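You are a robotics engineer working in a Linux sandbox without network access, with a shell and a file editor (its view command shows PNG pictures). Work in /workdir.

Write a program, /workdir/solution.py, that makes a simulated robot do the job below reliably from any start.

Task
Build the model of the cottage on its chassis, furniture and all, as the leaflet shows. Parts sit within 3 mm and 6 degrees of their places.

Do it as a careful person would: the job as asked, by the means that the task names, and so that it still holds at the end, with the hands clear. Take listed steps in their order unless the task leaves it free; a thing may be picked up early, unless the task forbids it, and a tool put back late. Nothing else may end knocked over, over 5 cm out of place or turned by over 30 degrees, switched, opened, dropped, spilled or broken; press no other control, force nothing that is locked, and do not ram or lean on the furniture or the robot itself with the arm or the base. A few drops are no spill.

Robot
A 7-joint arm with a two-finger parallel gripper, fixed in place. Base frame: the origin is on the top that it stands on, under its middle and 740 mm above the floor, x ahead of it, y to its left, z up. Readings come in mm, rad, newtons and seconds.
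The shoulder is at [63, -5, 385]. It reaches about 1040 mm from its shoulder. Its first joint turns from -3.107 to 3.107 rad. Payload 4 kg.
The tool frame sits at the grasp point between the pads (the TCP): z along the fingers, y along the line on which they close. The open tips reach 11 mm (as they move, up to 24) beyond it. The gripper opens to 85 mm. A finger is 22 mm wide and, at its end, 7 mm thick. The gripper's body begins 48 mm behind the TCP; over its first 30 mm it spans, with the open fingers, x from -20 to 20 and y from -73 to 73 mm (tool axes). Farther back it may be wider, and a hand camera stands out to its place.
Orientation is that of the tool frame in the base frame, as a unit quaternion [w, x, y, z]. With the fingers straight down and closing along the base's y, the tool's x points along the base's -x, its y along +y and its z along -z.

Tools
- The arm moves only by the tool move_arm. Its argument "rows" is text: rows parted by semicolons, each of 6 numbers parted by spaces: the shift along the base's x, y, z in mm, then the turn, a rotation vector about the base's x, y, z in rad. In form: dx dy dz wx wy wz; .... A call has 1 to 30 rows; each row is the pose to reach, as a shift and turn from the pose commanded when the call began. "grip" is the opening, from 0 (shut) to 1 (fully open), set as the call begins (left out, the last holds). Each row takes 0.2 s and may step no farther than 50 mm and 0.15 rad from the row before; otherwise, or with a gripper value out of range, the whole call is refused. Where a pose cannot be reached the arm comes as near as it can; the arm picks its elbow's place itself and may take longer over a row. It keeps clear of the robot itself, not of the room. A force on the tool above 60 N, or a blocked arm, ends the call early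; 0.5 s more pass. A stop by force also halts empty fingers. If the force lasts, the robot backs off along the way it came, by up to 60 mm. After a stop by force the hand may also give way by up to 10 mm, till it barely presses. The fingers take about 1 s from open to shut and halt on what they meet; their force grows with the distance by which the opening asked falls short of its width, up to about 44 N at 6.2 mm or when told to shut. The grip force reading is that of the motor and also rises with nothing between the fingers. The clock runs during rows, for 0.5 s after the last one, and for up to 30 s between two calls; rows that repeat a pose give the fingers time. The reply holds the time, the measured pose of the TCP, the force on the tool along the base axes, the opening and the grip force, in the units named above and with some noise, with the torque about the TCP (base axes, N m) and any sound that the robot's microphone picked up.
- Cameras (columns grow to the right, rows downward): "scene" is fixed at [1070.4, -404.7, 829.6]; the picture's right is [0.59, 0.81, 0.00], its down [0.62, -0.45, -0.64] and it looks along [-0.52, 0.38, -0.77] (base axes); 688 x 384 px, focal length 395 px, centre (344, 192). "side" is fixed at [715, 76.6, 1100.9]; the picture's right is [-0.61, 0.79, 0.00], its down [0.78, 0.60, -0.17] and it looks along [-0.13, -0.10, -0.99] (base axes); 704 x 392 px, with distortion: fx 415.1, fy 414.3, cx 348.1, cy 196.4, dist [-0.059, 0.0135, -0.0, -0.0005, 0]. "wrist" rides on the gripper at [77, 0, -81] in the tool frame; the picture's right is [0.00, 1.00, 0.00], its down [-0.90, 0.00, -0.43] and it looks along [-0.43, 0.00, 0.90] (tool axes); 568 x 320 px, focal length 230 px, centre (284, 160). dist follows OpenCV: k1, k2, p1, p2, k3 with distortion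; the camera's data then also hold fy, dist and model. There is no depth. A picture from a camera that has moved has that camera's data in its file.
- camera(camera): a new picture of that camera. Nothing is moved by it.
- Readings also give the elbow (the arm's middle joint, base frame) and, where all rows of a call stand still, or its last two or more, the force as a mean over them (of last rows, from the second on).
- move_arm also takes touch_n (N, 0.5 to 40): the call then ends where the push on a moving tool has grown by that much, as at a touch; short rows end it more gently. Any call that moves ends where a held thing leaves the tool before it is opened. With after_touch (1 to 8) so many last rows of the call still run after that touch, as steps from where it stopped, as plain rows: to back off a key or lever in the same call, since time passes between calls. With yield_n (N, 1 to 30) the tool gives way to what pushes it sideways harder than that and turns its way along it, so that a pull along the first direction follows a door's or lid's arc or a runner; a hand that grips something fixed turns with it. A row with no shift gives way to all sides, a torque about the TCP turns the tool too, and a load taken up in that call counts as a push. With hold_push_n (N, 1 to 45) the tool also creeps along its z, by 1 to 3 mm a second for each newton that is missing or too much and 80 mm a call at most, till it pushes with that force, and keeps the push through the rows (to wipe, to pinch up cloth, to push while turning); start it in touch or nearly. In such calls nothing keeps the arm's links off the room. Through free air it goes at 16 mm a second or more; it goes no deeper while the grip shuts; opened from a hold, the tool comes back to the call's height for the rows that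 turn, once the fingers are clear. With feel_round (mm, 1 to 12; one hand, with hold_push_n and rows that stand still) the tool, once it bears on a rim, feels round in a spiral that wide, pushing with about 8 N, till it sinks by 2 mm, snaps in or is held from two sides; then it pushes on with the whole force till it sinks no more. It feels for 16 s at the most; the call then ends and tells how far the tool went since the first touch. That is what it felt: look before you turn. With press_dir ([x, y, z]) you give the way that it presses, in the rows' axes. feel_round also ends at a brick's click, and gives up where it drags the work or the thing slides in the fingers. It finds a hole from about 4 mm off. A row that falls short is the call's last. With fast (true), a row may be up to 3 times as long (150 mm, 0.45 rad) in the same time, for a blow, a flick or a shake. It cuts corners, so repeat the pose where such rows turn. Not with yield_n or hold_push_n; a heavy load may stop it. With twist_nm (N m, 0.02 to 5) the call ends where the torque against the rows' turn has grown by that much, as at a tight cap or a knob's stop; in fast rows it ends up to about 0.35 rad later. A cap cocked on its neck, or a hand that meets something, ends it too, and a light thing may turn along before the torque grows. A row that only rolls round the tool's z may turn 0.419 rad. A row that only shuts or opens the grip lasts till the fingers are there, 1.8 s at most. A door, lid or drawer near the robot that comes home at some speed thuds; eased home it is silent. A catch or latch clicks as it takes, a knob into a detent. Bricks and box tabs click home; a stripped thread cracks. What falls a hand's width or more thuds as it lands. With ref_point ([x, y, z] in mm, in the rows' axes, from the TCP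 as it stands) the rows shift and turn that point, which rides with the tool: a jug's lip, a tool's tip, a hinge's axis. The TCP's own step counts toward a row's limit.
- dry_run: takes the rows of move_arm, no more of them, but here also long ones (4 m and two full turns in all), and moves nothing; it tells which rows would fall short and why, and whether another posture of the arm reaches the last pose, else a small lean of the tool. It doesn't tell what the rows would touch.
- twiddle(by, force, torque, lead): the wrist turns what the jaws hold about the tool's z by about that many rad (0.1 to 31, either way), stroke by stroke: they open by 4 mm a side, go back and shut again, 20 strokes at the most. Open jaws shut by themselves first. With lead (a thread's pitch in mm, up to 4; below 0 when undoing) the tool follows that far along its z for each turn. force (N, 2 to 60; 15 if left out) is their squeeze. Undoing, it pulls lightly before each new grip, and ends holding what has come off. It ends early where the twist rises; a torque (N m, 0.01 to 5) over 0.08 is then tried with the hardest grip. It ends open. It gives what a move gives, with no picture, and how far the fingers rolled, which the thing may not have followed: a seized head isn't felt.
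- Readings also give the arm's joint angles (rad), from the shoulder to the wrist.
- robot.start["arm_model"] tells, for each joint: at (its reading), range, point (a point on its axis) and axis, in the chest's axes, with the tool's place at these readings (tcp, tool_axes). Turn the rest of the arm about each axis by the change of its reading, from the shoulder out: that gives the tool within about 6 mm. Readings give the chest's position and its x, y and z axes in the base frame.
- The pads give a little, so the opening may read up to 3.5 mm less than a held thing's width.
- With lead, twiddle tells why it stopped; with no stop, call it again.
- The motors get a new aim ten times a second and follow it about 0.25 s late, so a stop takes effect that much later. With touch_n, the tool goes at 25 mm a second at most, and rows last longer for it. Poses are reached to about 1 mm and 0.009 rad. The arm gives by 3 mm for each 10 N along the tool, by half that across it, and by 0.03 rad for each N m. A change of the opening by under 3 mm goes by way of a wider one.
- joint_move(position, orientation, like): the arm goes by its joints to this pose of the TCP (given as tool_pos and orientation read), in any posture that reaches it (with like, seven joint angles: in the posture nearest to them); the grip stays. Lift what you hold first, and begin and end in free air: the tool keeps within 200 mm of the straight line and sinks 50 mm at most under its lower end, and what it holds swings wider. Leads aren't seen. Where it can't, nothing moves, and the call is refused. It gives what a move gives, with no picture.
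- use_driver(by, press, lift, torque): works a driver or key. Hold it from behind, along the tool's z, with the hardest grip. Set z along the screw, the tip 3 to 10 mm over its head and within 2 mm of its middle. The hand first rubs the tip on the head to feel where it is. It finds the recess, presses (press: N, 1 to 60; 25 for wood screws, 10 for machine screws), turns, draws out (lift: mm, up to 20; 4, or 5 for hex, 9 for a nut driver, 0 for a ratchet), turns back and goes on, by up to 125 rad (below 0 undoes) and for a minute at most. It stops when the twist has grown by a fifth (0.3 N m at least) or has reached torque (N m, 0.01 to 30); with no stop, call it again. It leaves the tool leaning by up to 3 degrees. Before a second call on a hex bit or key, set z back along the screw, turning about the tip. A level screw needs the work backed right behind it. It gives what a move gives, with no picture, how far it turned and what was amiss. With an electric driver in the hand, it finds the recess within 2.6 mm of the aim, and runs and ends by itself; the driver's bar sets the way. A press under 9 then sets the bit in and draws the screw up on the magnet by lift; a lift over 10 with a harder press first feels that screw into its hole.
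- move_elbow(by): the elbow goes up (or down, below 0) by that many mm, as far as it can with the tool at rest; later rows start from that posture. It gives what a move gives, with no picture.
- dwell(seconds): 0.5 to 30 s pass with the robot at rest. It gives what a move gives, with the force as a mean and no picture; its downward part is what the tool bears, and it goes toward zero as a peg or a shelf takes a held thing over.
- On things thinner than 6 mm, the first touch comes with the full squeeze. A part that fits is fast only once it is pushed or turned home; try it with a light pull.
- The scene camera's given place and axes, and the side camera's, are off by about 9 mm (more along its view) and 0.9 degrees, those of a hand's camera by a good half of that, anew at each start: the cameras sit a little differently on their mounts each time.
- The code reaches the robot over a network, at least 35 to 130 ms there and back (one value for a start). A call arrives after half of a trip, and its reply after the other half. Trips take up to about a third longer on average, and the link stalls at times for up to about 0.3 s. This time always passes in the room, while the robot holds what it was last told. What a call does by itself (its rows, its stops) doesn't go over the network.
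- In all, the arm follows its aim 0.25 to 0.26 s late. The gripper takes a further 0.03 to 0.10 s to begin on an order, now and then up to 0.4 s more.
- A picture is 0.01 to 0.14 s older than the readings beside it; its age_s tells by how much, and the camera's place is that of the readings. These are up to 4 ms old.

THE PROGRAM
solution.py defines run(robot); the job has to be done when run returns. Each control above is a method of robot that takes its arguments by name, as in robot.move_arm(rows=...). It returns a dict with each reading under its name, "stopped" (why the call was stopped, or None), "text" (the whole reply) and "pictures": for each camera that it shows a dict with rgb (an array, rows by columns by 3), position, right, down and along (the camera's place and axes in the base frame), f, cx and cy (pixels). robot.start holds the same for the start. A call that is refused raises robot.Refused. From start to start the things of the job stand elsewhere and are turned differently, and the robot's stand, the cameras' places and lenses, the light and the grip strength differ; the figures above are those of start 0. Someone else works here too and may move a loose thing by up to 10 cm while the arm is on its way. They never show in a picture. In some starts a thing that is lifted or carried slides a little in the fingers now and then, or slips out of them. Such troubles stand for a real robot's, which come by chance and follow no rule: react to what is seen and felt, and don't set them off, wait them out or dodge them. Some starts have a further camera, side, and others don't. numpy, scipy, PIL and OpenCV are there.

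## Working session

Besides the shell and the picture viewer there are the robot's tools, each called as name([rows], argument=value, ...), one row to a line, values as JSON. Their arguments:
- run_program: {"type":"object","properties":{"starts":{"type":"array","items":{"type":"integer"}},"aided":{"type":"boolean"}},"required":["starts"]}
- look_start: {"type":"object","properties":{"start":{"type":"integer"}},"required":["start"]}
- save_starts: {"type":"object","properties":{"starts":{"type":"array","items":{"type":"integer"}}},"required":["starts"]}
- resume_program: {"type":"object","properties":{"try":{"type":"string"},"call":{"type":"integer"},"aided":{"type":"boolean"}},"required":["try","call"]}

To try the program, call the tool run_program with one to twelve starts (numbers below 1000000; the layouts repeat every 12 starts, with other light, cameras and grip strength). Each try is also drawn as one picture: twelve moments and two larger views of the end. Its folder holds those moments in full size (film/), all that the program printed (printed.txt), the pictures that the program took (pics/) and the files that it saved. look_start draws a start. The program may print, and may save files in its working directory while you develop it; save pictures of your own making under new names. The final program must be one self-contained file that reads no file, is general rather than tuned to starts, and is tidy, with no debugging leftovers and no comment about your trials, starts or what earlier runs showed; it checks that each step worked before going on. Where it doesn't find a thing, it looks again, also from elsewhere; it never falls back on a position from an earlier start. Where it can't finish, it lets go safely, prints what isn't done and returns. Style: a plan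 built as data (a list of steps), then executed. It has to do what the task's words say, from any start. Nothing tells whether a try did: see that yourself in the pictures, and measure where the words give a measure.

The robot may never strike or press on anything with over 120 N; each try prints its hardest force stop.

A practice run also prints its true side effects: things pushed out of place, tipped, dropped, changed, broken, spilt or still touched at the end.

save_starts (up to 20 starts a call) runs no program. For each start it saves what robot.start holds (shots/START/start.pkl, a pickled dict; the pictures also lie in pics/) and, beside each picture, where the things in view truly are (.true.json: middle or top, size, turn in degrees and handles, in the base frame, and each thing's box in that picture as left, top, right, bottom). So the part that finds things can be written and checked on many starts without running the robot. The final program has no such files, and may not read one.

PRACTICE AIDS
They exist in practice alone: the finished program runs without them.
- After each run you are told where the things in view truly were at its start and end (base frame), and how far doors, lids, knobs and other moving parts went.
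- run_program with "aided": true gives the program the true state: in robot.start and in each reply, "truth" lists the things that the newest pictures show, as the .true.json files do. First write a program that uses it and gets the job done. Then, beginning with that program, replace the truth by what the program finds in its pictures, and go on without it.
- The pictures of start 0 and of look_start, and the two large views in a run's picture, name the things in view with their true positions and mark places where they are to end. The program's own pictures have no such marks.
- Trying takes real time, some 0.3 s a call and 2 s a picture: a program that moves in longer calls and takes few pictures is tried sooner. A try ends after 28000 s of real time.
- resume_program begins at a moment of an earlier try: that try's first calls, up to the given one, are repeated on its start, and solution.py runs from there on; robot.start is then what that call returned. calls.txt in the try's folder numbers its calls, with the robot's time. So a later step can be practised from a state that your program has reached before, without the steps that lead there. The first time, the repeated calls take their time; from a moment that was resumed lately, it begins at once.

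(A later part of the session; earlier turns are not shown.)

```bash
cd /workdir; wc -l src/*.py; cat dev/build.py; cat src/s1_math.py src/s2_shapes.py
```

```text
    86 src/s1_math.py
   166 src/s2_shapes.py
   157 src/s3_kit.py
   197 src/s4_vision.py
   205 src/s5_search.py
   171 src/s5b_fallen.py
   135 src/s6_arm.py
   336 src/s7_plans.py
   274 src/s8_site.py
   295 src/s9_builder.py
  2022 total
import sys,glob
final='final' in sys.argv
text=''.join(open(f).read()+'\n' for f in sorted(glob.glob('/workdir/src/s*.py')))
if final: text=''.join(l for l in text.splitlines(True) if not l.rstrip().endswith('# dev'))
else: text+=open('/workdir/dev/rec.py').read().replace('@DROPS@',sys.argv[1] if len(sys.argv)>1 else '0, 0, 0').replace('@RESUME@',repr((sys.argv[2],int(sys.argv[3]))) if len(sys.argv)>2 else 'None').replace('@STEPS@',sys.argv[4] if len(sys.argv)>4 else '99')
text=text.rstrip()+'\n'
compile(text,'solution.py','exec'); open('/workdir/solution.py','w').write(text); print(len(text.splitlines()),'lines')
import collections
import contextlib
import copy
import functools
import heapq
import itertools
from dataclasses import dataclass, field, replace

import cv2
import numpy as np
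from scipy import fft, ndimage
from scipy.spatial import ConvexHull
from scipy.spatial.transform import Rotation


class Trouble(Exception):
    """A step did not work out; the message says how."""


# ---------------------------------------------------------------- poses (4 x 4, mm)

def pose(xyz=(0, 0, 0), rot=None):
    T = np.eye(4)
    T[:3, 3] = xyz
    if rot is not None:
        T[:3, :3] = rot
    return T


def rotation(vector):
    return cv2.Rodrigues(np.asarray(vector, float))[0]


def rotvec(R):
    return Rotation.from_matrix(R[:3, :3]).as_rotvec()


def about(axis, degrees):
    return rotation(np.eye(3)["xyz".index(axis)] * np.radians(degrees))


def flat(x, y, z=0.0, yaw=0.0):
    return pose((x, y, z), about("z", yaw))


def inverse(T):
    return np.linalg.inv(T)


def apply(T, points):
    return np.asarray(points, float) @ T[:3, :3].T + T[:3, 3]


def shifted(T, by):
    return pose(T[:3, 3] + by, T[:3, :3])


def raised(T, by):
    return shifted(T, (0, 0, by))


def at_height(T, z):
    return raised(T, z - T[2, 3])


def nudge(six):
    return pose(six[:3], rotation(six[3:]))


def yaw_of(T):
    return np.degrees(np.arctan2(T[1, 0], T[0, 0]))


def wrap(degrees):
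    return (degrees + 180) % 360 - 180


def gap(A, B):
    """Distance (mm) and angle (degrees) between two poses."""
    return np.linalg.norm(A[:3, 3] - B[:3, 3]), np.degrees(np.linalg.norm(rotvec(A[:3, :3] @ B[:3, :3].T)))


def unit(v):
    return v / (np.linalg.norm(v, axis=-1, keepdims=True) + 1e-12)


# ---------------------------------------------------------------- shapes: unions of convex solids

class Solid:
    """A convex outline in (y, z), anticlockwise, drawn out along x; faces may have paints of their own."""

    def __init__(self, x, outline, paint, **faces):
        outline = np.array(outline, float)
        n = len(outline)
        self.corners = np.array([[end, y, z] for end in x for y, z in outline])
        along = unit(np.roll(outline, -1, 0) - outline)
        self.normals = np.vstack([np.c_[np.zeros(n), along[:, 1], -along[:, 0]], [[-1, 0, 0], [1, 0, 0]]])
        self.offsets = np.r_[(self.normals[:n] * self.corners[:n]).sum(1), -x[0], x[1]]
        self.edges = [e for i in range(n) for e in ((i, (i + 1) % n), (n + i, n + (i + 1) % n), (i, n + i))]
        sides = {"top": (0, 0, 1), "front": (0, -1, 0), "back": (0, 1, 0)}
        self.paints = [next((faces[k] for k, d in sides.items() if k in faces and normal @ d > 0.7), paint)
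                       for normal in self.normals]

    def moved(self, T):
        other = copy.copy(self)
        other.corners, other.normals = apply(T, self.corners), self.normals @ T[:3, :3].T
        other.offsets = self.offsets + other.normals @ T[:3, 3]
        return other


def box(x, y, z, paint="other", **faces):
    x, y = [(-v, v) if np.isscalar(v) else v for v in (x, y)]
    return Solid(x, [(y[0], z[0]), (y[1], z[0]), (y[1], z[1]), (y[0], z[1])], paint, **faces)


def gable(x, half, foot, eave, ridge):
    outline = [(-half, foot), (half, foot), (half, eave), (0, ridge), (-half, eave)]
    return Solid(x, outline, "other", top="tile")


def hollow(x, y, length, width, z, depth=10):
    """A pocket for a part of that length and width; only its mouth shows."""
    a, b = length / 2 + 0.3, width / 2 + 0.3
    pocket = box((x - a, x + a), (y - b, y + b), (z - depth, z + 0.02), "hole")
    pocket.edges = [edge for edge in pocket.edges if pocket.corners[list(edge), 2].min() > z]
    return pocket


class Shape:
    def __init__(self, *solids, spacing=4.0):
        self.solids = solids
        self.spacing = spacing
        width = max(len(s.offsets) for s in solids)
        picks = [np.minimum(np.arange(width), len(s.offsets) - 1) for s in solids]
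        self.normals = np.stack([s.normals[k] for s, k in zip(solids, picks)], 1).astype(np.float32)
        self.offsets = np.stack([s.offsets[k] for s, k in zip(solids, picks)], 1).astype(np.float32)
        self.paints = np.append(np.stack([np.array(s.paints)[k] for s, k in zip(solids, picks)], 1), "outside")
        self.pockets = np.array([set(s.paints) == {"hole"} for s in solids])
        self.corners = np.vstack([s.corners for s in solids])
        self.low, self.high = self.corners.min(0), self.corners.max(0)
        self.middle = (self.low + self.high) / 2
        self.radius = np.linalg.norm(self.high - self.low) / 2
        first = np.cumsum([0] + [len(s.corners) for s in solids])
        ends, shares = [], []
        for base, solid in zip(first, solids):
            for i, j in solid.edges:
                count = int(np.linalg.norm(solid.corners[i] - solid.corners[j]) / spacing - 0.2)
                ends += [(base + i, base + j)] * count
                shares += [(k + 1) / (count + 1) for k in range(count)]
        self.ends, self.shares = np.array(ends), np.array(shares)[:, None]
        a, b = self.corners[self.ends[:, 0]], self.corners[self.ends[:, 1]]
        self.points, self.tangents = a + (b - a) * self.shares, unit(b - a)
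        self.cloud = np.vstack([self.corners, self.points])

    def along_normals(self, vectors):
        return (self.normals.reshape(-1, 3) @ np.float32(vectors).T).reshape(*self.offsets.shape, len(vectors))

    def cast(self, eye, rays):
        """Depth and face (-1 for none) that each ray from the eye meets first."""
        rate = self.along_normals(rays) + np.float32(1e-12)
        t = (self.offsets - self.normals @ np.float32(eye))[..., None] / rate
        entering = np.where(rate < 0, t, -np.inf)
        enter = entering.max(0)
        enter[(enter > np.where(rate > 0, t, np.inf).min(0)) | (enter < 0)] = np.inf
        solid, each = enter.argmin(0), np.arange(len(rays))
        depth = enter[solid, each]
        return depth, np.where(np.isfinite(depth), entering[:, solid, each].argmax(0) * len(self.solids) + solid, -1)

    def distance(self, points):
        """A lower bound on how far each point is outside the shape (below 0: inside)."""
        each = (self.along_normals(points) - self.offsets[..., None]).max(0)
        return np.maximum(each[~self.pockets].min(0), -each[self.pockets].min(0, initial=np.inf))

    def same_face(self, a, b):
        planes = np.vstack([np.c_[self.normals.reshape(-1, 3), self.offsets.ravel() / 10], np.zeros(4)])
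        return (self.paints[a] == self.paints[b]) & (np.abs(planes[a] - planes[b]).max(1) < 0.05)

    def clear_edges(self, eye, focal):
        """The edge points that the eye sees with no other edge close by, and the paints on their two sides."""
        reach = np.linalg.norm(self.points - eye, axis=1)
        rays = (self.points - eye) / reach[:, None]
        seen = np.flatnonzero(self.cast(eye, rays)[0] > reach - 0.3)
        side = unit(np.cross(rays[seen], self.tangents[seen])) / focal
        far_a, near_a, near_b, far_b = [self.cast(eye, rays[seen] + k * side)[1] for k in (-2.2, -0.5, 0.5, 2.2)]
        clear = ~self.same_face(near_a, near_b) & self.same_face(far_a, near_a) & self.same_face(near_b, far_b)
        return seen[clear], self.paints[near_a[clear]], self.paints[near_b[clear]]


@dataclass(eq=False)
class Body:
    """A shape at a pose."""
    shape: Shape
    pose: np.ndarray

    def middle(self):
        return apply(self.pose, self.shape.middle)

    def cloud(self):
        return apply(self.pose, self.shape.cloud)

    def bounds(self):
        corners = apply(self.pose, self.shape.corners)
        return corners.min(0), corners.max(0)

    def local(self, points):
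        return (points - self.pose[:3, 3]) @ self.pose[:3, :3]

    def distance(self, points):
        local = self.local(points)
        rough = functools.reduce(np.maximum, np.maximum(self.shape.low - local, local - self.shape.high).T)
        near = rough < 30
        rough[near] = self.shape.distance(local[near])
        return rough

    def clearance(self, other):
        apart = max(*(self.bounds[0] - other.bounds[1]), *(other.bounds[0] - self.bounds[1]))
        return apart if apart > 30 else min(self.distance(other.cloud).min(), other.distance(self.cloud).min())

    def hides(self, eye, points):
        """Which of the points this body hides from the eye."""
        reach = np.linalg.norm(points - eye, axis=1)
        rays, way = (points - eye) / reach[:, None], self.middle - eye
        hidden = (way @ way - (rays @ way) ** 2 < self.shape.radius ** 2) & (rays @ way - self.shape.radius < reach)
        if hidden.any():
            hidden[hidden] = self.shape.cast(self.local(eye), rays[hidden] @ self.pose[:3, :3])[0] < reach[hidden] - 0.7
        return hidden


@functools.lru_cache(maxsize=8)
def joined(shape, *bodies):
    """A shape together with bodies that are placed in its frame, less the hollows that they fill."""
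    kept = [solid for solid, pocket in zip(shape.solids, shape.pockets)
            if not pocket or all(body.distance(solid.corners).max() > 1 for body in bodies)]
    more = [solid.moved(body.pose) for body in bodies for solid in body.shape.solids]
    return Shape(*kept, *more, spacing=5) if more else shape


def room(movers, bodies):
    """The least clearance between any of the moving bodies and the table or any other body."""
    lowest = min(mover.bounds[0][2] for mover in movers)
    return min([lowest] + [mover.clearance(body) for mover in movers for body in bodies])


def ground(points, bodies):
    """The height of the highest surface under each point."""
    heights = np.arange(0.25, points[:, 2].max(), 0.5)
    columns = points[:, None] * (1, 1, 0) + heights[:, None] * (0, 0, 1)
    solid = np.any([body.distance(columns.reshape(-1, 3)) < 0 for body in bodies], axis=0).reshape(len(points), -1)
    return (solid * (heights + 0.25) * (heights < points[:, 2:])).max(1, initial=0)
```

```bash
cd /workdir; cat src/s3_kit.py
```

```text
# ---------------------------------------------------------------- the kit (origins: middle of the underside)

DECK = 46.0
FLOOR = DECK - 10
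SQUARE = [(1, 1), (1, -1), (-1, 1), (-1, -1)]


@dataclass(frozen=True)
class Grip:
    """Where the pads take a part: their middle, the height of their tips, the axis they close on, the width."""
    x: float
    y: float
    tips: float
    axis: str
    width: float
    cost: float = 0.0


@dataclass(frozen=True, eq=False)
class Kind:
    shape: Shape
    grips: list
    symmetry: int = 1


def panel(tab, spans, paint="lime", **faces):
    faces = faces or {"front": "green", "back": "beige"}
    return Shape(box(tab / 2, 3, (0, 10)), *[box(x, 3, (10, top), paint, **faces) for x, top in spans])


def panel_grips(top, *places):
    return [Grip(x, 0, top - 24, "y", 6, 3 * rank) for rank, x in enumerate(places)]


BED = Kind(Shape(box(23.8, 18.8, (0, 22.8), "brown"), box((-23.8, -21), 18.8, (22.8, 36), "brown"),
                 box((-21, 23.6), 18.5, (22.8, 24.4), "blue"), box((-19.3, -10.2), (2.4, 16.8), (24.4, 27.7), "white"),
                 box((-19.3, -10.2), (-16.8, -2.4), (24.4, 27.7), "white"), spacing=3),
           [Grip(0, 0, 13.5, "y", 38), Grip(0, 0, 13.5, "x", 48, 4)])
KITCHEN = Kind(Shape(box(29, (-20, -2), (0, 33), "white"), box((11, 29), (-2, 20), (0, 33), "white"),
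                     box((-29, 31), (-20, -1), (33, 35), "counter"), box((11.5, 31), (-1, 21), (33, 35), "counter"),
                     box((-12, 8), (-16.3, -1), (35, 35.1)), spacing=3),
               [Grip(-6, -10.5, 14, "y", 19), Grip(1, -10, 14, "x", 60, 4), Grip(19, 0.5, 14, "y", 41, 8)])
SOFA = Kind(Shape(box(22.7, 9.8, (0, 20.7), "orange"), box(22.7, (4.5, 9.8), (20.7, 32.3), "orange"),
                  *[box(x, (-9.8, 4.5), (20.7, 26.4), "orange") for x in ((18.6, 22.7), (-22.7, -18.6))], spacing=3),
            [Grip(0, 0, 13, "y", 20), Grip(0, 0, 13, "x", 46, 4)])
WINDOW = Kind(Shape(box(25.8, (-11.3, 1.3), (0, 37.7), "white", front="other"),
                    box(20.3, (1.3, 9.2), (0, 37.7), "white"), box(25.8, (9.2, 12), (0, 29.5)), spacing=3),
              [Grip(0, 0.35, 14, "y", 23.3), Grip(0, -12, 16, "x", 52, 25)])
STAIR = Kind(Shape(box(14, 12, (0, 14), "brown"), box(14, (-4, 12), (14, 22), "brown"),
                   box(14, (4, 12), (22, 30), "brown"), spacing=3),
             [Grip(0, 0, 13, "x", 28)])
CHIMNEY = Kind(Shape(box(7, 7, (0, 34), "stone"), box(8.5, 8.5, (34, 38), "dark"), spacing=3),
               [Grip(0, 0, 18, "y", 17)], symmetry=4)
PORCH_ROOF = Kind(Shape(gable((-28, 28), 60, 6.5, 9.5, 28.5), box(16, 40, (0, 6.5))),
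                  [Grip(0, y, 9, "x", 55, abs(y) / 4) for y in (0, 18, -18)], symmetry=2)
MAIN_ROOF = Kind(Shape(gable((-100, 100), 60, 7, 9, 28), box(88, 44, (0, 7)), box((-70, 30), 20, (15, 45), "other"),
                       gable((-72.3, 32.5), 22.8, 45, 47.3, 53.2), box((55, 77), 11, (20, 39), "dark"),
                       hollow(66, 0, 14, 14, 39), spacing=5),
                 [Grip(x, 0, 27, "y", 44, abs(x) / 5) for x in (0, 15, -20, -40)])
POST = Kind(Shape(box(5, 5, (0, 78), "brown"), spacing=3), [Grip(x, 0, 58, "y", 10, abs(x) / 2) for x in (0, 4, -4)],
            symmetry=4)
LONG_WALL = Kind(panel(150, [(95, 78)]), panel_grips(78, 0, 25, -25))
NOTCHED_WALL = Kind(panel(130, [((-95, -6), 78), ((-6, 36), 40), ((36, 95), 78)]), panel_grips(78, -22, -40, 52))
END_WALL = Kind(panel(60, [(44.5, 78)]), panel_grips(78, 0, 20, -20))
ENTRANCE_WALL = Kind(panel(50, [(44.5, 78)]), panel_grips(78, 0, 20, -20))
PARTITION = Kind(panel(40, [(44.5, 70)], "cream", top="cream"), panel_grips(70, 0, 20, -20))
RAILING = Kind(panel(56, [(39, 38)], "brown", top="brown"), panel_grips(40, 0, 15, -15), symmetry=2)

POCKETS = [(0, 48, 150, 6), (0, -48, 130, 6), (-92, 0, 6, 60), (-24, 0, 6, 40), (92, 0, 6, 50), (152, 0, 6, 56),
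           (-59, 0, 48, 38), (54, 30, 46, 20), (15, -32, 58, 18), (35, -21, 18, 40),
           *[(131 + 21 * i, 46 * j, 10, 10) for i, j in SQUARE]]
CHASSIS = Shape(box((-147, 179), (-89.3, 73), (0, 16), top="gravel"), hollow(131, -71.3, 28, 24, 16, 7),
                box((-100, 163), 57, (FLOOR, DECK), "wood"), *[hollow(*pocket, DECK) for pocket in POCKETS])
ROBOT_STAND = Shape(box((-125, 124), (-130, 220), (72, 101)), box(80, 80, (0, 72)), box((-95, -25), (130, 200), (101, 900)),
                    box((5, 115), 55, (101, 330)), spacing=12)
BEHIND_BENCH = Shape(box(2000, (340, 2000), (0, 2000)), spacing=500)
PAGE = pose((0, 0, 2), about("x", 60))
LEAFLET = Shape(box(211, (0, 299), (-2, 0)).moved(PAGE), box((75, 197), (10, 72), (0, 0.1), "dark").moved(PAGE), spacing=8)
# The print on the leaflet's page, as blots: middle, half width, half height, darkness.
BLOTS = [(-80, 279, 125, 10, 1.0), (-132, 213, 52, 22, 1.8), (2, 212, 42, 22, 1.0), (138, 205, 34, 20, 0.8),
         (-134, 124, 32, 26, 1.3), (2, 124, 40, 24, 1.0), (138, 124, 32, 26, 1.4),
         (-134, 38, 34, 24, 1.0), (2, 45, 48, 30, 2.4), (136, 41, 68, 34, 2.8)]


@dataclass(frozen=True)
class Step:
    """One part: its place on the chassis (x, y, z, yaw), how deep it goes in there, how far aside it comes down,
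    from where the hand looks past it, and the holder that it waits in (if any) with its place there."""
    name: str
    kind: Kind
    place: tuple
    depth: float = 10.0
    aside: tuple = (0, 0, 0)
    peek: tuple = (0, 0, 0)
    holder: str = ""
    slot: tuple = (0, 0)


PLAN = [
    Step("sofa", SOFA, (54, 30, FLOOR, 0)),
    Step("kitchen", KITCHEN, (15, -21, FLOOR, 0)),
    Step("bed", BED, (-59, 0, FLOOR, 0)),
    Step("entrance wall", ENTRANCE_WALL, (92, 0, FLOOR, 90), holder="rack", slot=(57, -25, 8)),
    Step("end wall", END_WALL, (-92, 0, FLOOR, -90), holder="rack", slot=(-57, -25, 8)),
    Step("partition", PARTITION, (-24, 0, FLOOR, 90), holder="rack", slot=(-57, -80, 8)),
    Step("notched wall", NOTCHED_WALL, (0, -48, FLOOR, 0), aside=(0, -4, 0), holder="rack", slot=(0, 30, 8)),
    Step("long wall", LONG_WALL, (0, 48, FLOOR, 180), aside=(0, 4, 0), holder="rack", slot=(0, 85, 8)),
    Step("railing", RAILING, (152, 0, FLOOR, 90), holder="rack", slot=(57, -80, 8)),
    *[Step(f"post {n + 1}", POST, (131 + 21 * i, 46 * j, FLOOR, 0), aside=(0, 2 * j, 0), holder="post stand",
           slot=(22 * i, 22 * j, 8)) for n, (i, j) in enumerate(SQUARE)],
    Step("window", WINDOW, (15, -53.15, FLOOR + 40, 0), depth=38),
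    Step("porch roof", PORCH_ROOF, (131, 0, FLOOR + 71.5, 0), depth=6.5),
    Step("main roof", MAIN_ROOF, (0, 0, FLOOR + 71.5, 0), depth=7, peek=(0, -130, 0)),
    Step("steps", STAIR, (131, -71.3, 9, 0), depth=7, aside=(0, -3, 0)),
    Step("chimney", CHIMNEY, (66, 0, FLOOR + 100, 0)),
]


def holder(name, half):
    """A wooden block with a slot for the foot of each part that waits in it."""
    feet = [(step.slot[:2], np.ptp(step.kind.shape.solids[0].corners, axis=0)[:2]) for step in PLAN if step.holder == name]
    return Shape(box(half, half, (0, 18), "wood"), *[hollow(*at, *size, 18) for at, size in feet], spacing=5)


HOLDERS = {"rack": (holder("rack", 105), 1), "post stand": (holder("post stand", 40), 4)}
SEARCH_ORDER = ["rack", "main roof", "post stand", "porch roof", "bed", "sofa", "steps", "window", "kitchen", "chimney"]


# ---------------------------------------------------------------- the hand (tool frame)

DOWN = np.diag([-1.0, 1.0, -1.0])
MOUNT = pose((77, 0, -82), about("y", -25.5) @ about("z", 90))


def tip_reach(opening):
    """How far the finger tips stand out beyond the TCP."""
    return np.sqrt(57.15 ** 2 - (opening / 2 - 5.4) ** 2) - 32.5


@functools.lru_cache(maxsize=None)
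def fingers(opening):
    a, tip = opening / 2, tip_reach(opening)
    crank = np.radians(33) - np.arcsin((a - 5.4) / 57.15)
    y, z = 37.5 + 32 * np.cos(crank), 32 * np.sin(crank) - 83
    links = np.array([(8, -93), (y, z - 7), (y, z + 4), (a + 32, tip - 47), (a + 13, tip - 39), (a + 2, tip - 39)])
    right = [box(11, (a, a + 7.5), (tip - 38, tip)),
             Solid((-13.5, 13.5), [(a + 2, tip - 50), (a + 31, tip - 57), (a + 31, tip - 45), (a + 10, tip - 16)], "other"),
             Solid((-20, 20), links[ConvexHull(links).vertices], "other")]
    return Shape(*right, *[solid.moved(flat(0, 0, 0, 180)) for solid in right], spacing=6)


@functools.lru_cache(maxsize=None)
def hand(opening):
    return Shape(*fingers(opening).solids, box(20, 45, (-78, -48)), box(44, 44, (-310, -78)),
                 box((40, 102), 17, (-115, -68)), box((-77, -37), 22, (-132, -78)), box((40, 102), 50, (-178, -128)),
                 spacing=9)
```

```bash
cd /workdir; cat src/s4_vision.py src/s5_search.py
```

```text
# ---------------------------------------------------------------- pictures

def camera_pose(picture):
    axes = np.array([picture["right"], picture["down"], picture["along"]], float).T
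    return pose(picture["position"], Rotation.from_matrix(axes).as_matrix())


class Lens:
    """What all pictures of one camera share: how it sits on its mount, and its colour cast."""

    def __init__(self, mount):
        self.mount = mount
        self.cast = np.zeros(3)


class View:
    """A picture with the pose of what carried the camera, and the parts of the robot that were in front of it."""

    def __init__(self, picture, lens, carrier, cover):
        self.lens, self.carrier, self.covers = lens, carrier, []
        self.focal, self.centre = picture["f"], np.array([picture["cx"], picture["cy"]], float)
        self.light = ((np.asarray(picture["rgb"]) / 255.0) ** 2.2).astype(np.float32)
        self.size = np.array(self.light.shape[1::-1])
        self.free = np.ones(self.light.shape[:2], np.uint8)
        self.cover(cover)

    def cover(self, body):
        self.covers.append(body)
        self.blot(self.free, body)

    @property
    def pose(self):
        return self.carrier @ self.lens.mount

    @property
    def eye(self):
        return self.pose[:3, 3]

    def all_rays(self):
        grid = np.stack(np.meshgrid(*[np.arange(n) + 0.5 for n in self.size]), -1)
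        return np.float32(self.rays(grid.reshape(-1, 2)).reshape(*self.free.shape, 3))

    def edge_planes(self):
        """For each pixel: the normal of the plane through the eye and the edge there, and that edge's strength."""
        smooth = cv2.GaussianBlur(np.log(self.light + 0.02), (0, 0), 0.7)
        gx, gy = cv2.Sobel(smooth, -1, 1, 0) / 8, cv2.Sobel(smooth, -1, 0, 1) / 8
        channel = (gx ** 2 + gy ** 2).argmax(2)[..., None]
        gx, gy = [np.take_along_axis(g, channel, 2)[..., 0] for g in (gx, gy)]
        x, y = np.meshgrid(*[(np.arange(n) + 0.5 - c) / self.focal for n, c in zip(self.size, self.centre)])
        power = gx ** 2 + gy ** 2
        return np.float32(unit(np.dstack([gx, gy, -gx * x - gy * y]) @ self.pose[:3, :3].T)), power / (power + 0.07 ** 2)

    def grain(self):
        """For each pixel: the doubled direction of a level edge there, as long as it is strong, and the sharpness."""
        normals, strength = self.edge_planes()
        steepness = (-self.all_rays()[..., 2]).clip(0)
        return (np.complex64((unit(normals[..., :2]) @ (1, 1j)) ** 2 * strength),
                np.float32((steepness * self.focal / self.eye[2]) ** 2))

    def warp(self, image, plane, cell, size):
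        """An image of this view's pixels, as it falls on a grid of cells in the x-y plane of a pose."""
        lens = np.array([[self.focal, 0, self.centre[0] - 0.5], [0, self.focal, self.centre[1] - 0.5], [0, 0, 1]])
        to_picture = lens @ (inverse(self.pose) @ plane)[:3, [0, 1, 3]] * (cell, cell, 1)
        return cv2.warpPerspective(image, to_picture, size, flags=cv2.INTER_LINEAR | cv2.WARP_INVERSE_MAP)

    def pixels(self, points):
        q = apply(inverse(self.pose), points)
        return q[..., :2] / np.maximum(q[..., 2:], 1.0) * self.focal + self.centre

    def rays(self, uv):
        return unit(np.c_[(uv - self.centre) / self.focal, np.ones(len(uv))]) @ self.pose[:3, :3].T

    def blot(self, mask, body):
        """Clear the pixels of a mask that a body takes up, and a few around them."""
        for solid in body.shape.solids:
            outline = cv2.convexHull(self.pixels(apply(body.pose, solid.corners)).clip(-9e3, 9e3).astype(np.int32))
            cv2.fillConvexPoly(mask, outline, 0)
            cv2.polylines(mask, [outline], True, 0, 4)

    def inside(self, uv, margin=5):
        return ((uv > margin) & (uv < self.size - margin)).all(-1)

    def shows(self, points):
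        uv = self.pixels(points)
        return self.inside(uv) & (lookup(self.free, uv) > 0)


def lookup(image, uv):
    u, v = [np.clip(uv[..., i], 0, image.shape[1 - i] - 1).astype(np.intp) for i in (0, 1)]
    return image[v, u]


@dataclass
class Edges:
    """Points on a shape's edges and where one view shows them, measured across the edge."""
    points: np.ndarray
    found: np.ndarray
    across: np.ndarray
    weight: np.ndarray


def find_edges(view, body, radius, others=()):
    shape, T = body.shape, body.pose
    picked, before, after = shape.clear_edges(body.local(view.eye), view.focal)
    points, tangents = apply(T, shape.points[picked]), shape.tangents[picked] @ T[:3, :3].T
    uv = view.pixels(points)
    along = view.pixels(points + tangents * shape.spacing / 2) - uv
    keep = view.inside(uv, radius + 3) & (np.linalg.norm(along, axis=1) > 0.6)
    side = np.cross(points - view.eye, tangents) * 2.5 / view.focal
    for other, sign in itertools.product([*view.covers, *others], (1, -1)):
        keep[keep] = ~other.hides(view.eye, (points + sign * side)[keep])
    brighter = ((before == "hole").astype(int) - (after == "hole"))[keep]
    points, uv, along = shape.points[picked][keep], uv[keep], along[keep]
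    across = unit(np.c_[-along[:, 1], along[:, 0]])
    if not len(points):
        return Edges(points, uv, across, np.zeros(0))
    offsets = np.arange(-radius - 1.5, radius + 1.51, 0.25)
    grid = uv[:, None] + offsets[:, None] * across[:, None] - 0.5
    profile = np.mean([cv2.remap(view.light, (grid + share * along[:, None]).astype(np.float32), None, cv2.INTER_LINEAR)
                       for share in (-0.7, -0.35, 0, 0.35, 0.7)], axis=0)
    change, offsets = profile[:, 6:] - profile[:, :-6], offsets[3:-3]
    step = np.linalg.norm(change, axis=2) * (change.sum(2) * brighter[:, None] >= 0)
    contrast = step / (np.linalg.norm(profile[:, 6:] + profile[:, :-6], axis=2) / 2 + 0.02)
    peak = np.zeros(step.shape, bool)
    peak[:, 1:-1] = (step[:, 1:-1] >= step[:, 2:]) & (step[:, 1:-1] > step[:, :-2])
    contrast = np.minimum(contrast, 0.6) * peak
    rows, best = np.arange(len(step)), (contrast * np.exp(-0.8 * (offsets / radius) ** 2)).argmax(1)
    crest = np.clip(step - 0.7 * step[rows, best, None], 0, None) * (np.abs(offsets - offsets[best, None]) < 1.1)
    offset = crest @ offsets / (crest.sum(1) + 1e-9)
    return Edges(points, uv + offset[:, None] * across, across, np.clip((contrast[rows, best] - 0.08) / 0.25, 0, 1))


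def misfit(view, edges, T, frame):
    """Pixel errors of the edges, and their rates for a nudge of the body (in a frame) and of the camera."""
    camera = view.pose
    points = apply(T, edges.points)
    q = apply(inverse(camera), points)
    error = ((view.pixels(points) - edges.found) * edges.across).sum(1)
    rate = np.c_[edges.across, -(edges.across * q[:, :2]).sum(1) / q[:, 2]] * view.focal / q[:, 2:]
    turned = rate @ camera[:3, :3].T @ frame[:3, :3]
    return error, np.c_[turned, np.cross(apply(inverse(frame), points), turned)], -np.c_[rate, np.cross(q, rate)]


def robust(error, edges, scale):
    return edges.weight ** 2 / (1 + (error / scale) ** 2) ** 2


ON_TABLE = (10, 10, 0, 0, 0, 10)


@dataclass
class Fit:
    """A fitted pose, the share of the expected edges that were found there, and how many were expected."""
    pose: np.ndarray
    share: float
    count: int


def fit(views, body, others=(), slack=ON_TABLE, frame=None, radii=(4, 2.5, 1.5)):
    """Move a body onto its edges in the views; slack is how far (mm, degrees) it may be off along a frame's axes."""
    frame = body.pose if frame is None else frame
    spread = np.r_[slack[:3], np.radians(slack[3:])]
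    T, moved = body.pose, np.zeros(6)
    for radius in radii:
        edges = [find_edges(view, Body(body.shape, T), radius, others) for view in views]
        for scale in (radius, radius / 2, radius / 3, radius / 3):
            normal, pull = np.eye(6), -moved
            for view, seen in zip(views, edges):
                error, rates, _ = misfit(view, seen, T, frame)
                weighted = (rates * spread).T * robust(error, seen, scale)
                normal, pull = normal + weighted @ (rates * spread), pull - weighted @ error
            moved = moved + np.linalg.solve(normal, pull)
            T = frame @ nudge(moved * spread) @ inverse(frame) @ body.pose
    hits = np.concatenate([seen.weight * np.exp(-(misfit(view, seen, T, frame)[0] / 0.8) ** 2)
                           for view, seen in zip(views, edges)])
    return Fit(T, hits.sum() / (len(hits) + 5), len(hits))


def calibrate(views, shape, guesses):
    """Fit the camera's mount together with the pose of a body on the table, from a guess of it for each view."""
    lens, T = views[0].lens, flat(*guesses[0][:2, 3], 0, yaw_of(guesses[0]))
    spread = np.r_[100, 100, 0, 0, 0, 1, 10, 10, 10, 0.02, 0.02, 0.02]
    for radius in (2.5, 2.5, 1.5, 1.5):
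        edges = [find_edges(view, Body(shape, guess), radius) for view, guess in zip(views, guesses)]
        for scale in (50, 10, 2, 1, 0.5, 0.5):
            normal, pull = np.eye(12), np.zeros(12)
            for view, seen in zip(views, edges):
                error, *rates = misfit(view, seen, T, T)
                rates = np.hstack(rates) * spread
                weighted = rates.T * robust(error, seen, scale)
                normal, pull = normal + weighted @ rates, pull - weighted @ error
            change = np.linalg.solve(normal, pull) * spread
            T, lens.mount = T @ nudge(change[:6]), lens.mount @ nudge(change[6:])
        guesses = [T] * len(views)
    return fit(views, Body(shape, T), radii=(1.5,))

# ---------------------------------------------------------------- finding things by their paints and outlines

# Middle and spread of each paint in (warmth, greenness, brightness): logarithms, relative to the deck's wood.
PAINTS = {
    "table": ((-1.15, -0.10, -0.70), (0.15, 0.08, 0.42)),
    "wood": ((-0.02, 0.01, -0.50), (0.18, 0.08, 1.10)),
    "gravel": ((-0.55, -0.02, -0.50), (0.22, 0.08, 0.90)),
    "hole": ((-0.50, -0.10, -3.40), (1.20, 0.40, 1.30)),
    "white": ((-0.97, -0.08, 0.20), (0.18, 0.08, 0.75)),
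    "counter": ((0.05, 0.03, -1.70), (0.35, 0.10, 0.60)),
    "blue": ((-2.70, -0.14, -0.90), (0.50, 0.18, 0.80)),
    "brown": ((0.60, -0.05, -1.50), (0.35, 0.10, 1.10)),
    "orange": ((1.30, 0.09, -1.30), (0.40, 0.13, 1.10)),
    "tile": ((-0.24, -0.29, -2.00), (0.35, 0.10, 0.95)),
    "stone": ((-0.83, -0.07, -1.60), (0.28, 0.08, 0.85)),
    "dark": ((-1.10, -0.13, -2.80), (0.35, 0.12, 1.20)),
    "green": ((-0.65, 0.38, -2.00), (0.40, 0.22, 1.00)),
    "lime": ((-0.92, 0.36, -0.55), (0.22, 0.12, 0.80)),
    "beige": ((-0.38, 0.00, -0.10), (0.18, 0.08, 0.80)),
    "cream": ((-0.45, -0.01, -0.20), (0.24, 0.08, 0.85)),
}


def tones(light):
    red, green, blue = np.moveaxis(np.log(light + 0.003), -1, 0)
    return np.stack([red - blue, green - (red + blue) / 2, green], -1)


def balance(views, chassis):
    """Set a camera's colour cast from the bare deck of the porch."""
    points = apply(chassis, lattice(30, 10) * (0.5, 1, 0) + (125, 0, DECK))
    seen = [lookup(view.light, view.pixels(points[view.shows(points)])) for view in views]
    views[0].lens.cast = np.median(tones(np.vstack(seen)), axis=0)


def lattice(reach, step, axes=np.eye(3)[:2]):
    ticks = np.arange(-reach, reach + 1e-6, step)
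    return np.array(list(itertools.product(ticks, ticks))) @ axes


class Canvas:
    """A view as evidence for one shape, without the pixels that other bodies take up."""

    def __init__(self, view, shape, others=()):
        self.view = view
        self.names = sorted(set(shape.paints) & set(PAINTS))
        self.layer_of = np.array([self.names.index(paint) if paint in self.names else -1 for paint in shape.paints])
        self.free = view.free.copy()
        for body in others:
            view.blot(self.free, body)
        self.free[[0, -1]] = self.free[:, [0, -1]] = 0

    def layers(self):
        """For each paint, how much more a pixel is like it than like the table; last, how unlike all of them."""
        tone = tones(self.view.light) - np.float32(self.view.lens.cast)
        table, *likes = [np.exp(-0.5 * (((tone - middle) / spread) ** 2).sum(-1))
                         for middle, spread in np.float32([PAINTS[name] for name in ["table", *self.names]])]
        inner = [2 * like / (like + table + 0.15) - 1 for like in likes]
        return np.stack([*inner, -np.max(inner, axis=0)], -1)

    def shows(self, points):
        return lookup(self.free, self.view.pixels(points))

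    def judge(self, body):
        """The evidence of the paints on the body and just around it, and the share of it that this view shows."""
        view = self.view
        corners = view.pixels(apply(body.pose, body.shape.corners))
        low, high = corners.min(0).clip(-50, view.size), corners.max(0).clip(0, view.size + 50)
        step = max(np.sqrt(np.prod(high - low) / 400), 1.0)
        grid = np.stack(np.meshgrid(*[np.arange(a - 2.5 * step, b + 2.5 * step, step) for a, b in zip(low, high)]), -1)
        uv = grid.reshape(-1, 2)
        rays = view.rays(uv)
        depth, face = body.shape.cast(body.local(view.eye), rays @ body.pose[:3, :3])
        layer = self.layer_of[face]
        hit = (face >= 0).reshape(grid.shape[:2]).astype(np.uint8)
        rim = (cv2.dilate(hit, np.ones((5, 5), np.uint8)) > hit).ravel()
        layer[rim], depth[rim] = len(self.names), np.linalg.norm(body.middle - view.eye)
        keep = layer >= 0
        weight = np.bincount(layer[keep])[layer[keep]] ** -0.25
        weight *= self.shows(view.eye + rays[keep] * depth[keep, None]) / max(weight.sum(), 1e-9)
        return lookup(self.layers, uv[keep])[np.arange(len(weight)), layer[keep]] @ weight, weight.sum()


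def agreement(canvases, body):
    """How well the paints agree with a body (-1 to 1), and how many times over the views show it."""
    evidence, shown = np.sum([canvas.judge(body) for canvas in canvases] + [(0, 0)], axis=0)
    return evidence / (shown + 0.3), shown


@dataclass
class Area:
    """A rectangle of the table: ranges along the x and y of a pose."""
    frame: np.ndarray
    xs: tuple
    ys: tuple

    def points(self, step, z):
        return apply(self.frame, [(x, y, z) for x in np.arange(*self.xs, step) for y in np.arange(*self.ys, step)])


def around(point, reach):
    return Area(flat(*point[:2]), (-reach, reach), (-reach, reach))


def grain_at_levels(canvases, frame, size, cell, levels):
    """The views' mean edge directions on level planes, in the cells of a grid that starts at the frame."""
    total = np.zeros((len(levels), size[1], size[0], 3), np.float32)
    for canvas in canvases:
        view = canvas.view
        grain, sharpness = view.grain
        turned = grain * np.complex64(np.exp(-2j * np.radians(yaw_of(frame))))
        layers = np.dstack([turned.real, turned.imag, np.ones_like(sharpness)]) * (sharpness * canvas.free)[..., None]
        layers = cv2.GaussianBlur(layers, (0, 0), max(0.4 * cell * view.focal / view.eye[2], 0.7))
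        for plan, z in zip(total, levels):
            plan += view.warp(layers, raised(frame, z), cell, size)
    return np.complex64((total[..., 0] + 1j * total[..., 1]) / (total[..., 2] + 0.1 * np.percentile(total[0, ..., 2], 90) + 1e-6))


def outlines(canvases, shape, rest, area, symmetry, count):
    """The poses in an area where the edges that a resting shape shows from above best follow those in the views."""
    rest = pose(-apply(rest, shape.middle) * (1, 1, 0)) @ rest
    picked = shape.clear_edges(apply(inverse(rest), (0, 0, 1e5)), 2e5)[0]
    points, tangents = apply(rest, shape.points[picked]), shape.tangents[picked] @ rest[:3, :3].T
    heading = unit(tangents[:, :2]) @ (1, 1j)
    lengthwise = (np.abs(heading.real) > np.abs(heading.imag)).astype(int)
    doubled = -heading ** 2 / np.bincount(lengthwise)[lengthwise] / 2
    radius = np.hypot(points[:, 0], points[:, 1]).max()
    cell = 1.5 + radius / 30
    tier = np.unique(np.round(points[:, 2] / cell / 1.5), return_inverse=True)[1]
    levels = np.bincount(tier, points[:, 2]) / np.bincount(tier)
    half = int(radius / cell) + 1
    frame = area.frame @ pose((area.xs[0] - half * cell, area.ys[0] - half * cell, 0))
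    across, down = [int((b - a) / cell) + 1 for a, b in (area.xs, area.ys)]
    size = tuple(fft.next_fast_len(n + 2 * half) for n in (across, down))
    spectra = fft.fft2(grain_at_levels(canvases, frame, size, cell, levels))
    yaws = np.linspace(0, 360 / symmetry, int(4.5 * radius / cell / symmetry) + 1, endpoint=False)
    scores = []
    for yaw in yaws:
        cells = np.round(points @ about("z", yaw)[:2].T / cell)
        in_x, in_y = [np.exp(np.complex64(2j * np.pi * np.outer(at, fft.fftfreq(n)))) for at, n in zip(cells.T, size)]
        in_x *= np.conj(doubled * np.exp(2j * np.radians(yaw)))[:, None]
        product = sum(spectrum * (in_y[tier == k].T @ in_x[tier == k]) for k, spectrum in enumerate(spectra))
        scores.append(fft.ifft2(product).real[half:half + down, half:half + across])
    scores = np.array(scores)
    spread = np.array([cv2.dilate(score, np.ones((5, 5), np.uint8)) for score in scores])
    peaks = np.argwhere(scores == functools.reduce(np.maximum, (np.roll(spread, by, 0) for by in range(-2, 3))))
    peaks = peaks[np.argsort(-scores[tuple(peaks.T)], kind="stable")[:count]]
    return [(scores[k, j, i], frame @ flat((i + half) * cell, (j + half) * cell, 0, yaws[k]) @ rest) for k, j, i in peaks]


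@dataclass
class Find:
    """A pose with how well the paints and the edges agree there."""
    pose: np.ndarray
    paints: float
    edges: float

    @property
    def score(self):
        return self.paints + self.edges


def best_views(canvases, body, count, spread=2):
    def cost(canvas):
        return np.linalg.norm(canvas.view.eye - body.middle) / (canvas.shows(body.cloud[::5]).mean() + 1e-3)
    ranked = sorted(canvases, key=cost)
    return [canvas for canvas in ranked[:count] if cost(canvas) < spread * cost(ranked[0])]


def settle(canvases, body, others, slack=ON_TABLE, enough=0.7):
    """Fit a roughly placed body to its edges, and rate the result; less, if it is not shown enough times over."""
    fitted = fit([canvas.view for canvas in canvases], body, others, slack, pose(body.middle), (5, 2.5, 1.5))
    paints, shown = agreement(canvases, Body(body.shape, fitted.pose))
    return Find(fitted.pose, paints, fitted.share * min(shown / enough, 1))


def search(views, shape, area, others=(), symmetry=1):
    """The best matches for a shape that stands upright on the table somewhere in the area."""
    canvases = [Canvas(view, shape, others) for view in views]
    rough = []
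    for score, T in outlines(canvases, shape, np.eye(4), area, symmetry, 30):
        body = Body(shape, T)
        if all(body.clearance(other) > -6 for other in others):
            near = best_views(canvases, body, 3)
            rough.append((2 * score + agreement(near, body)[0], near, body))
    finds = [settle(near, body, others) for _, near, body in sorted(rough, key=lambda item: -item[0])[:5]]
    return sorted(finds, key=lambda find: -find.score)


def match_print(view, poses, shifts):
    """Of these poses and shifts of the leaflet, how well its print correlates with the view at best, and where."""
    x, y = [grid.ravel() for grid in np.meshgrid(np.arange(-204, 205, 12.0), np.arange(6, 295, 12.0))]
    model = -sum(dark * np.exp(-(((x - u) / a) ** 2 + ((y - v) / b) ** 2) ** 2) for u, v, a, b, dark in BLOTS)
    brightness = cv2.GaussianBlur(np.log(view.light[..., 1] + 0.01), (0, 0), 1.5)
    results = []
    for T in poses:
        uv = view.pixels(apply(T @ PAGE, np.c_[x, y, 0 * x]) + shifts[:, None])
        shown = view.inside(uv) & (lookup(view.free, uv) > 0)
        seen, meant = [unit((values - (values * shown).sum(1, keepdims=True) / (shown.sum(1, keepdims=True) + 1e-6)) * shown)
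                       for values in (lookup(brightness, uv), model)]
        scores = (seen * meant).sum(1) * np.minimum(shown.mean(1) / 0.7, 1)
        results.append((scores.max(), shifted(T, shifts[scores.argmax()])))
    return max(results, key=lambda result: result[0])
```

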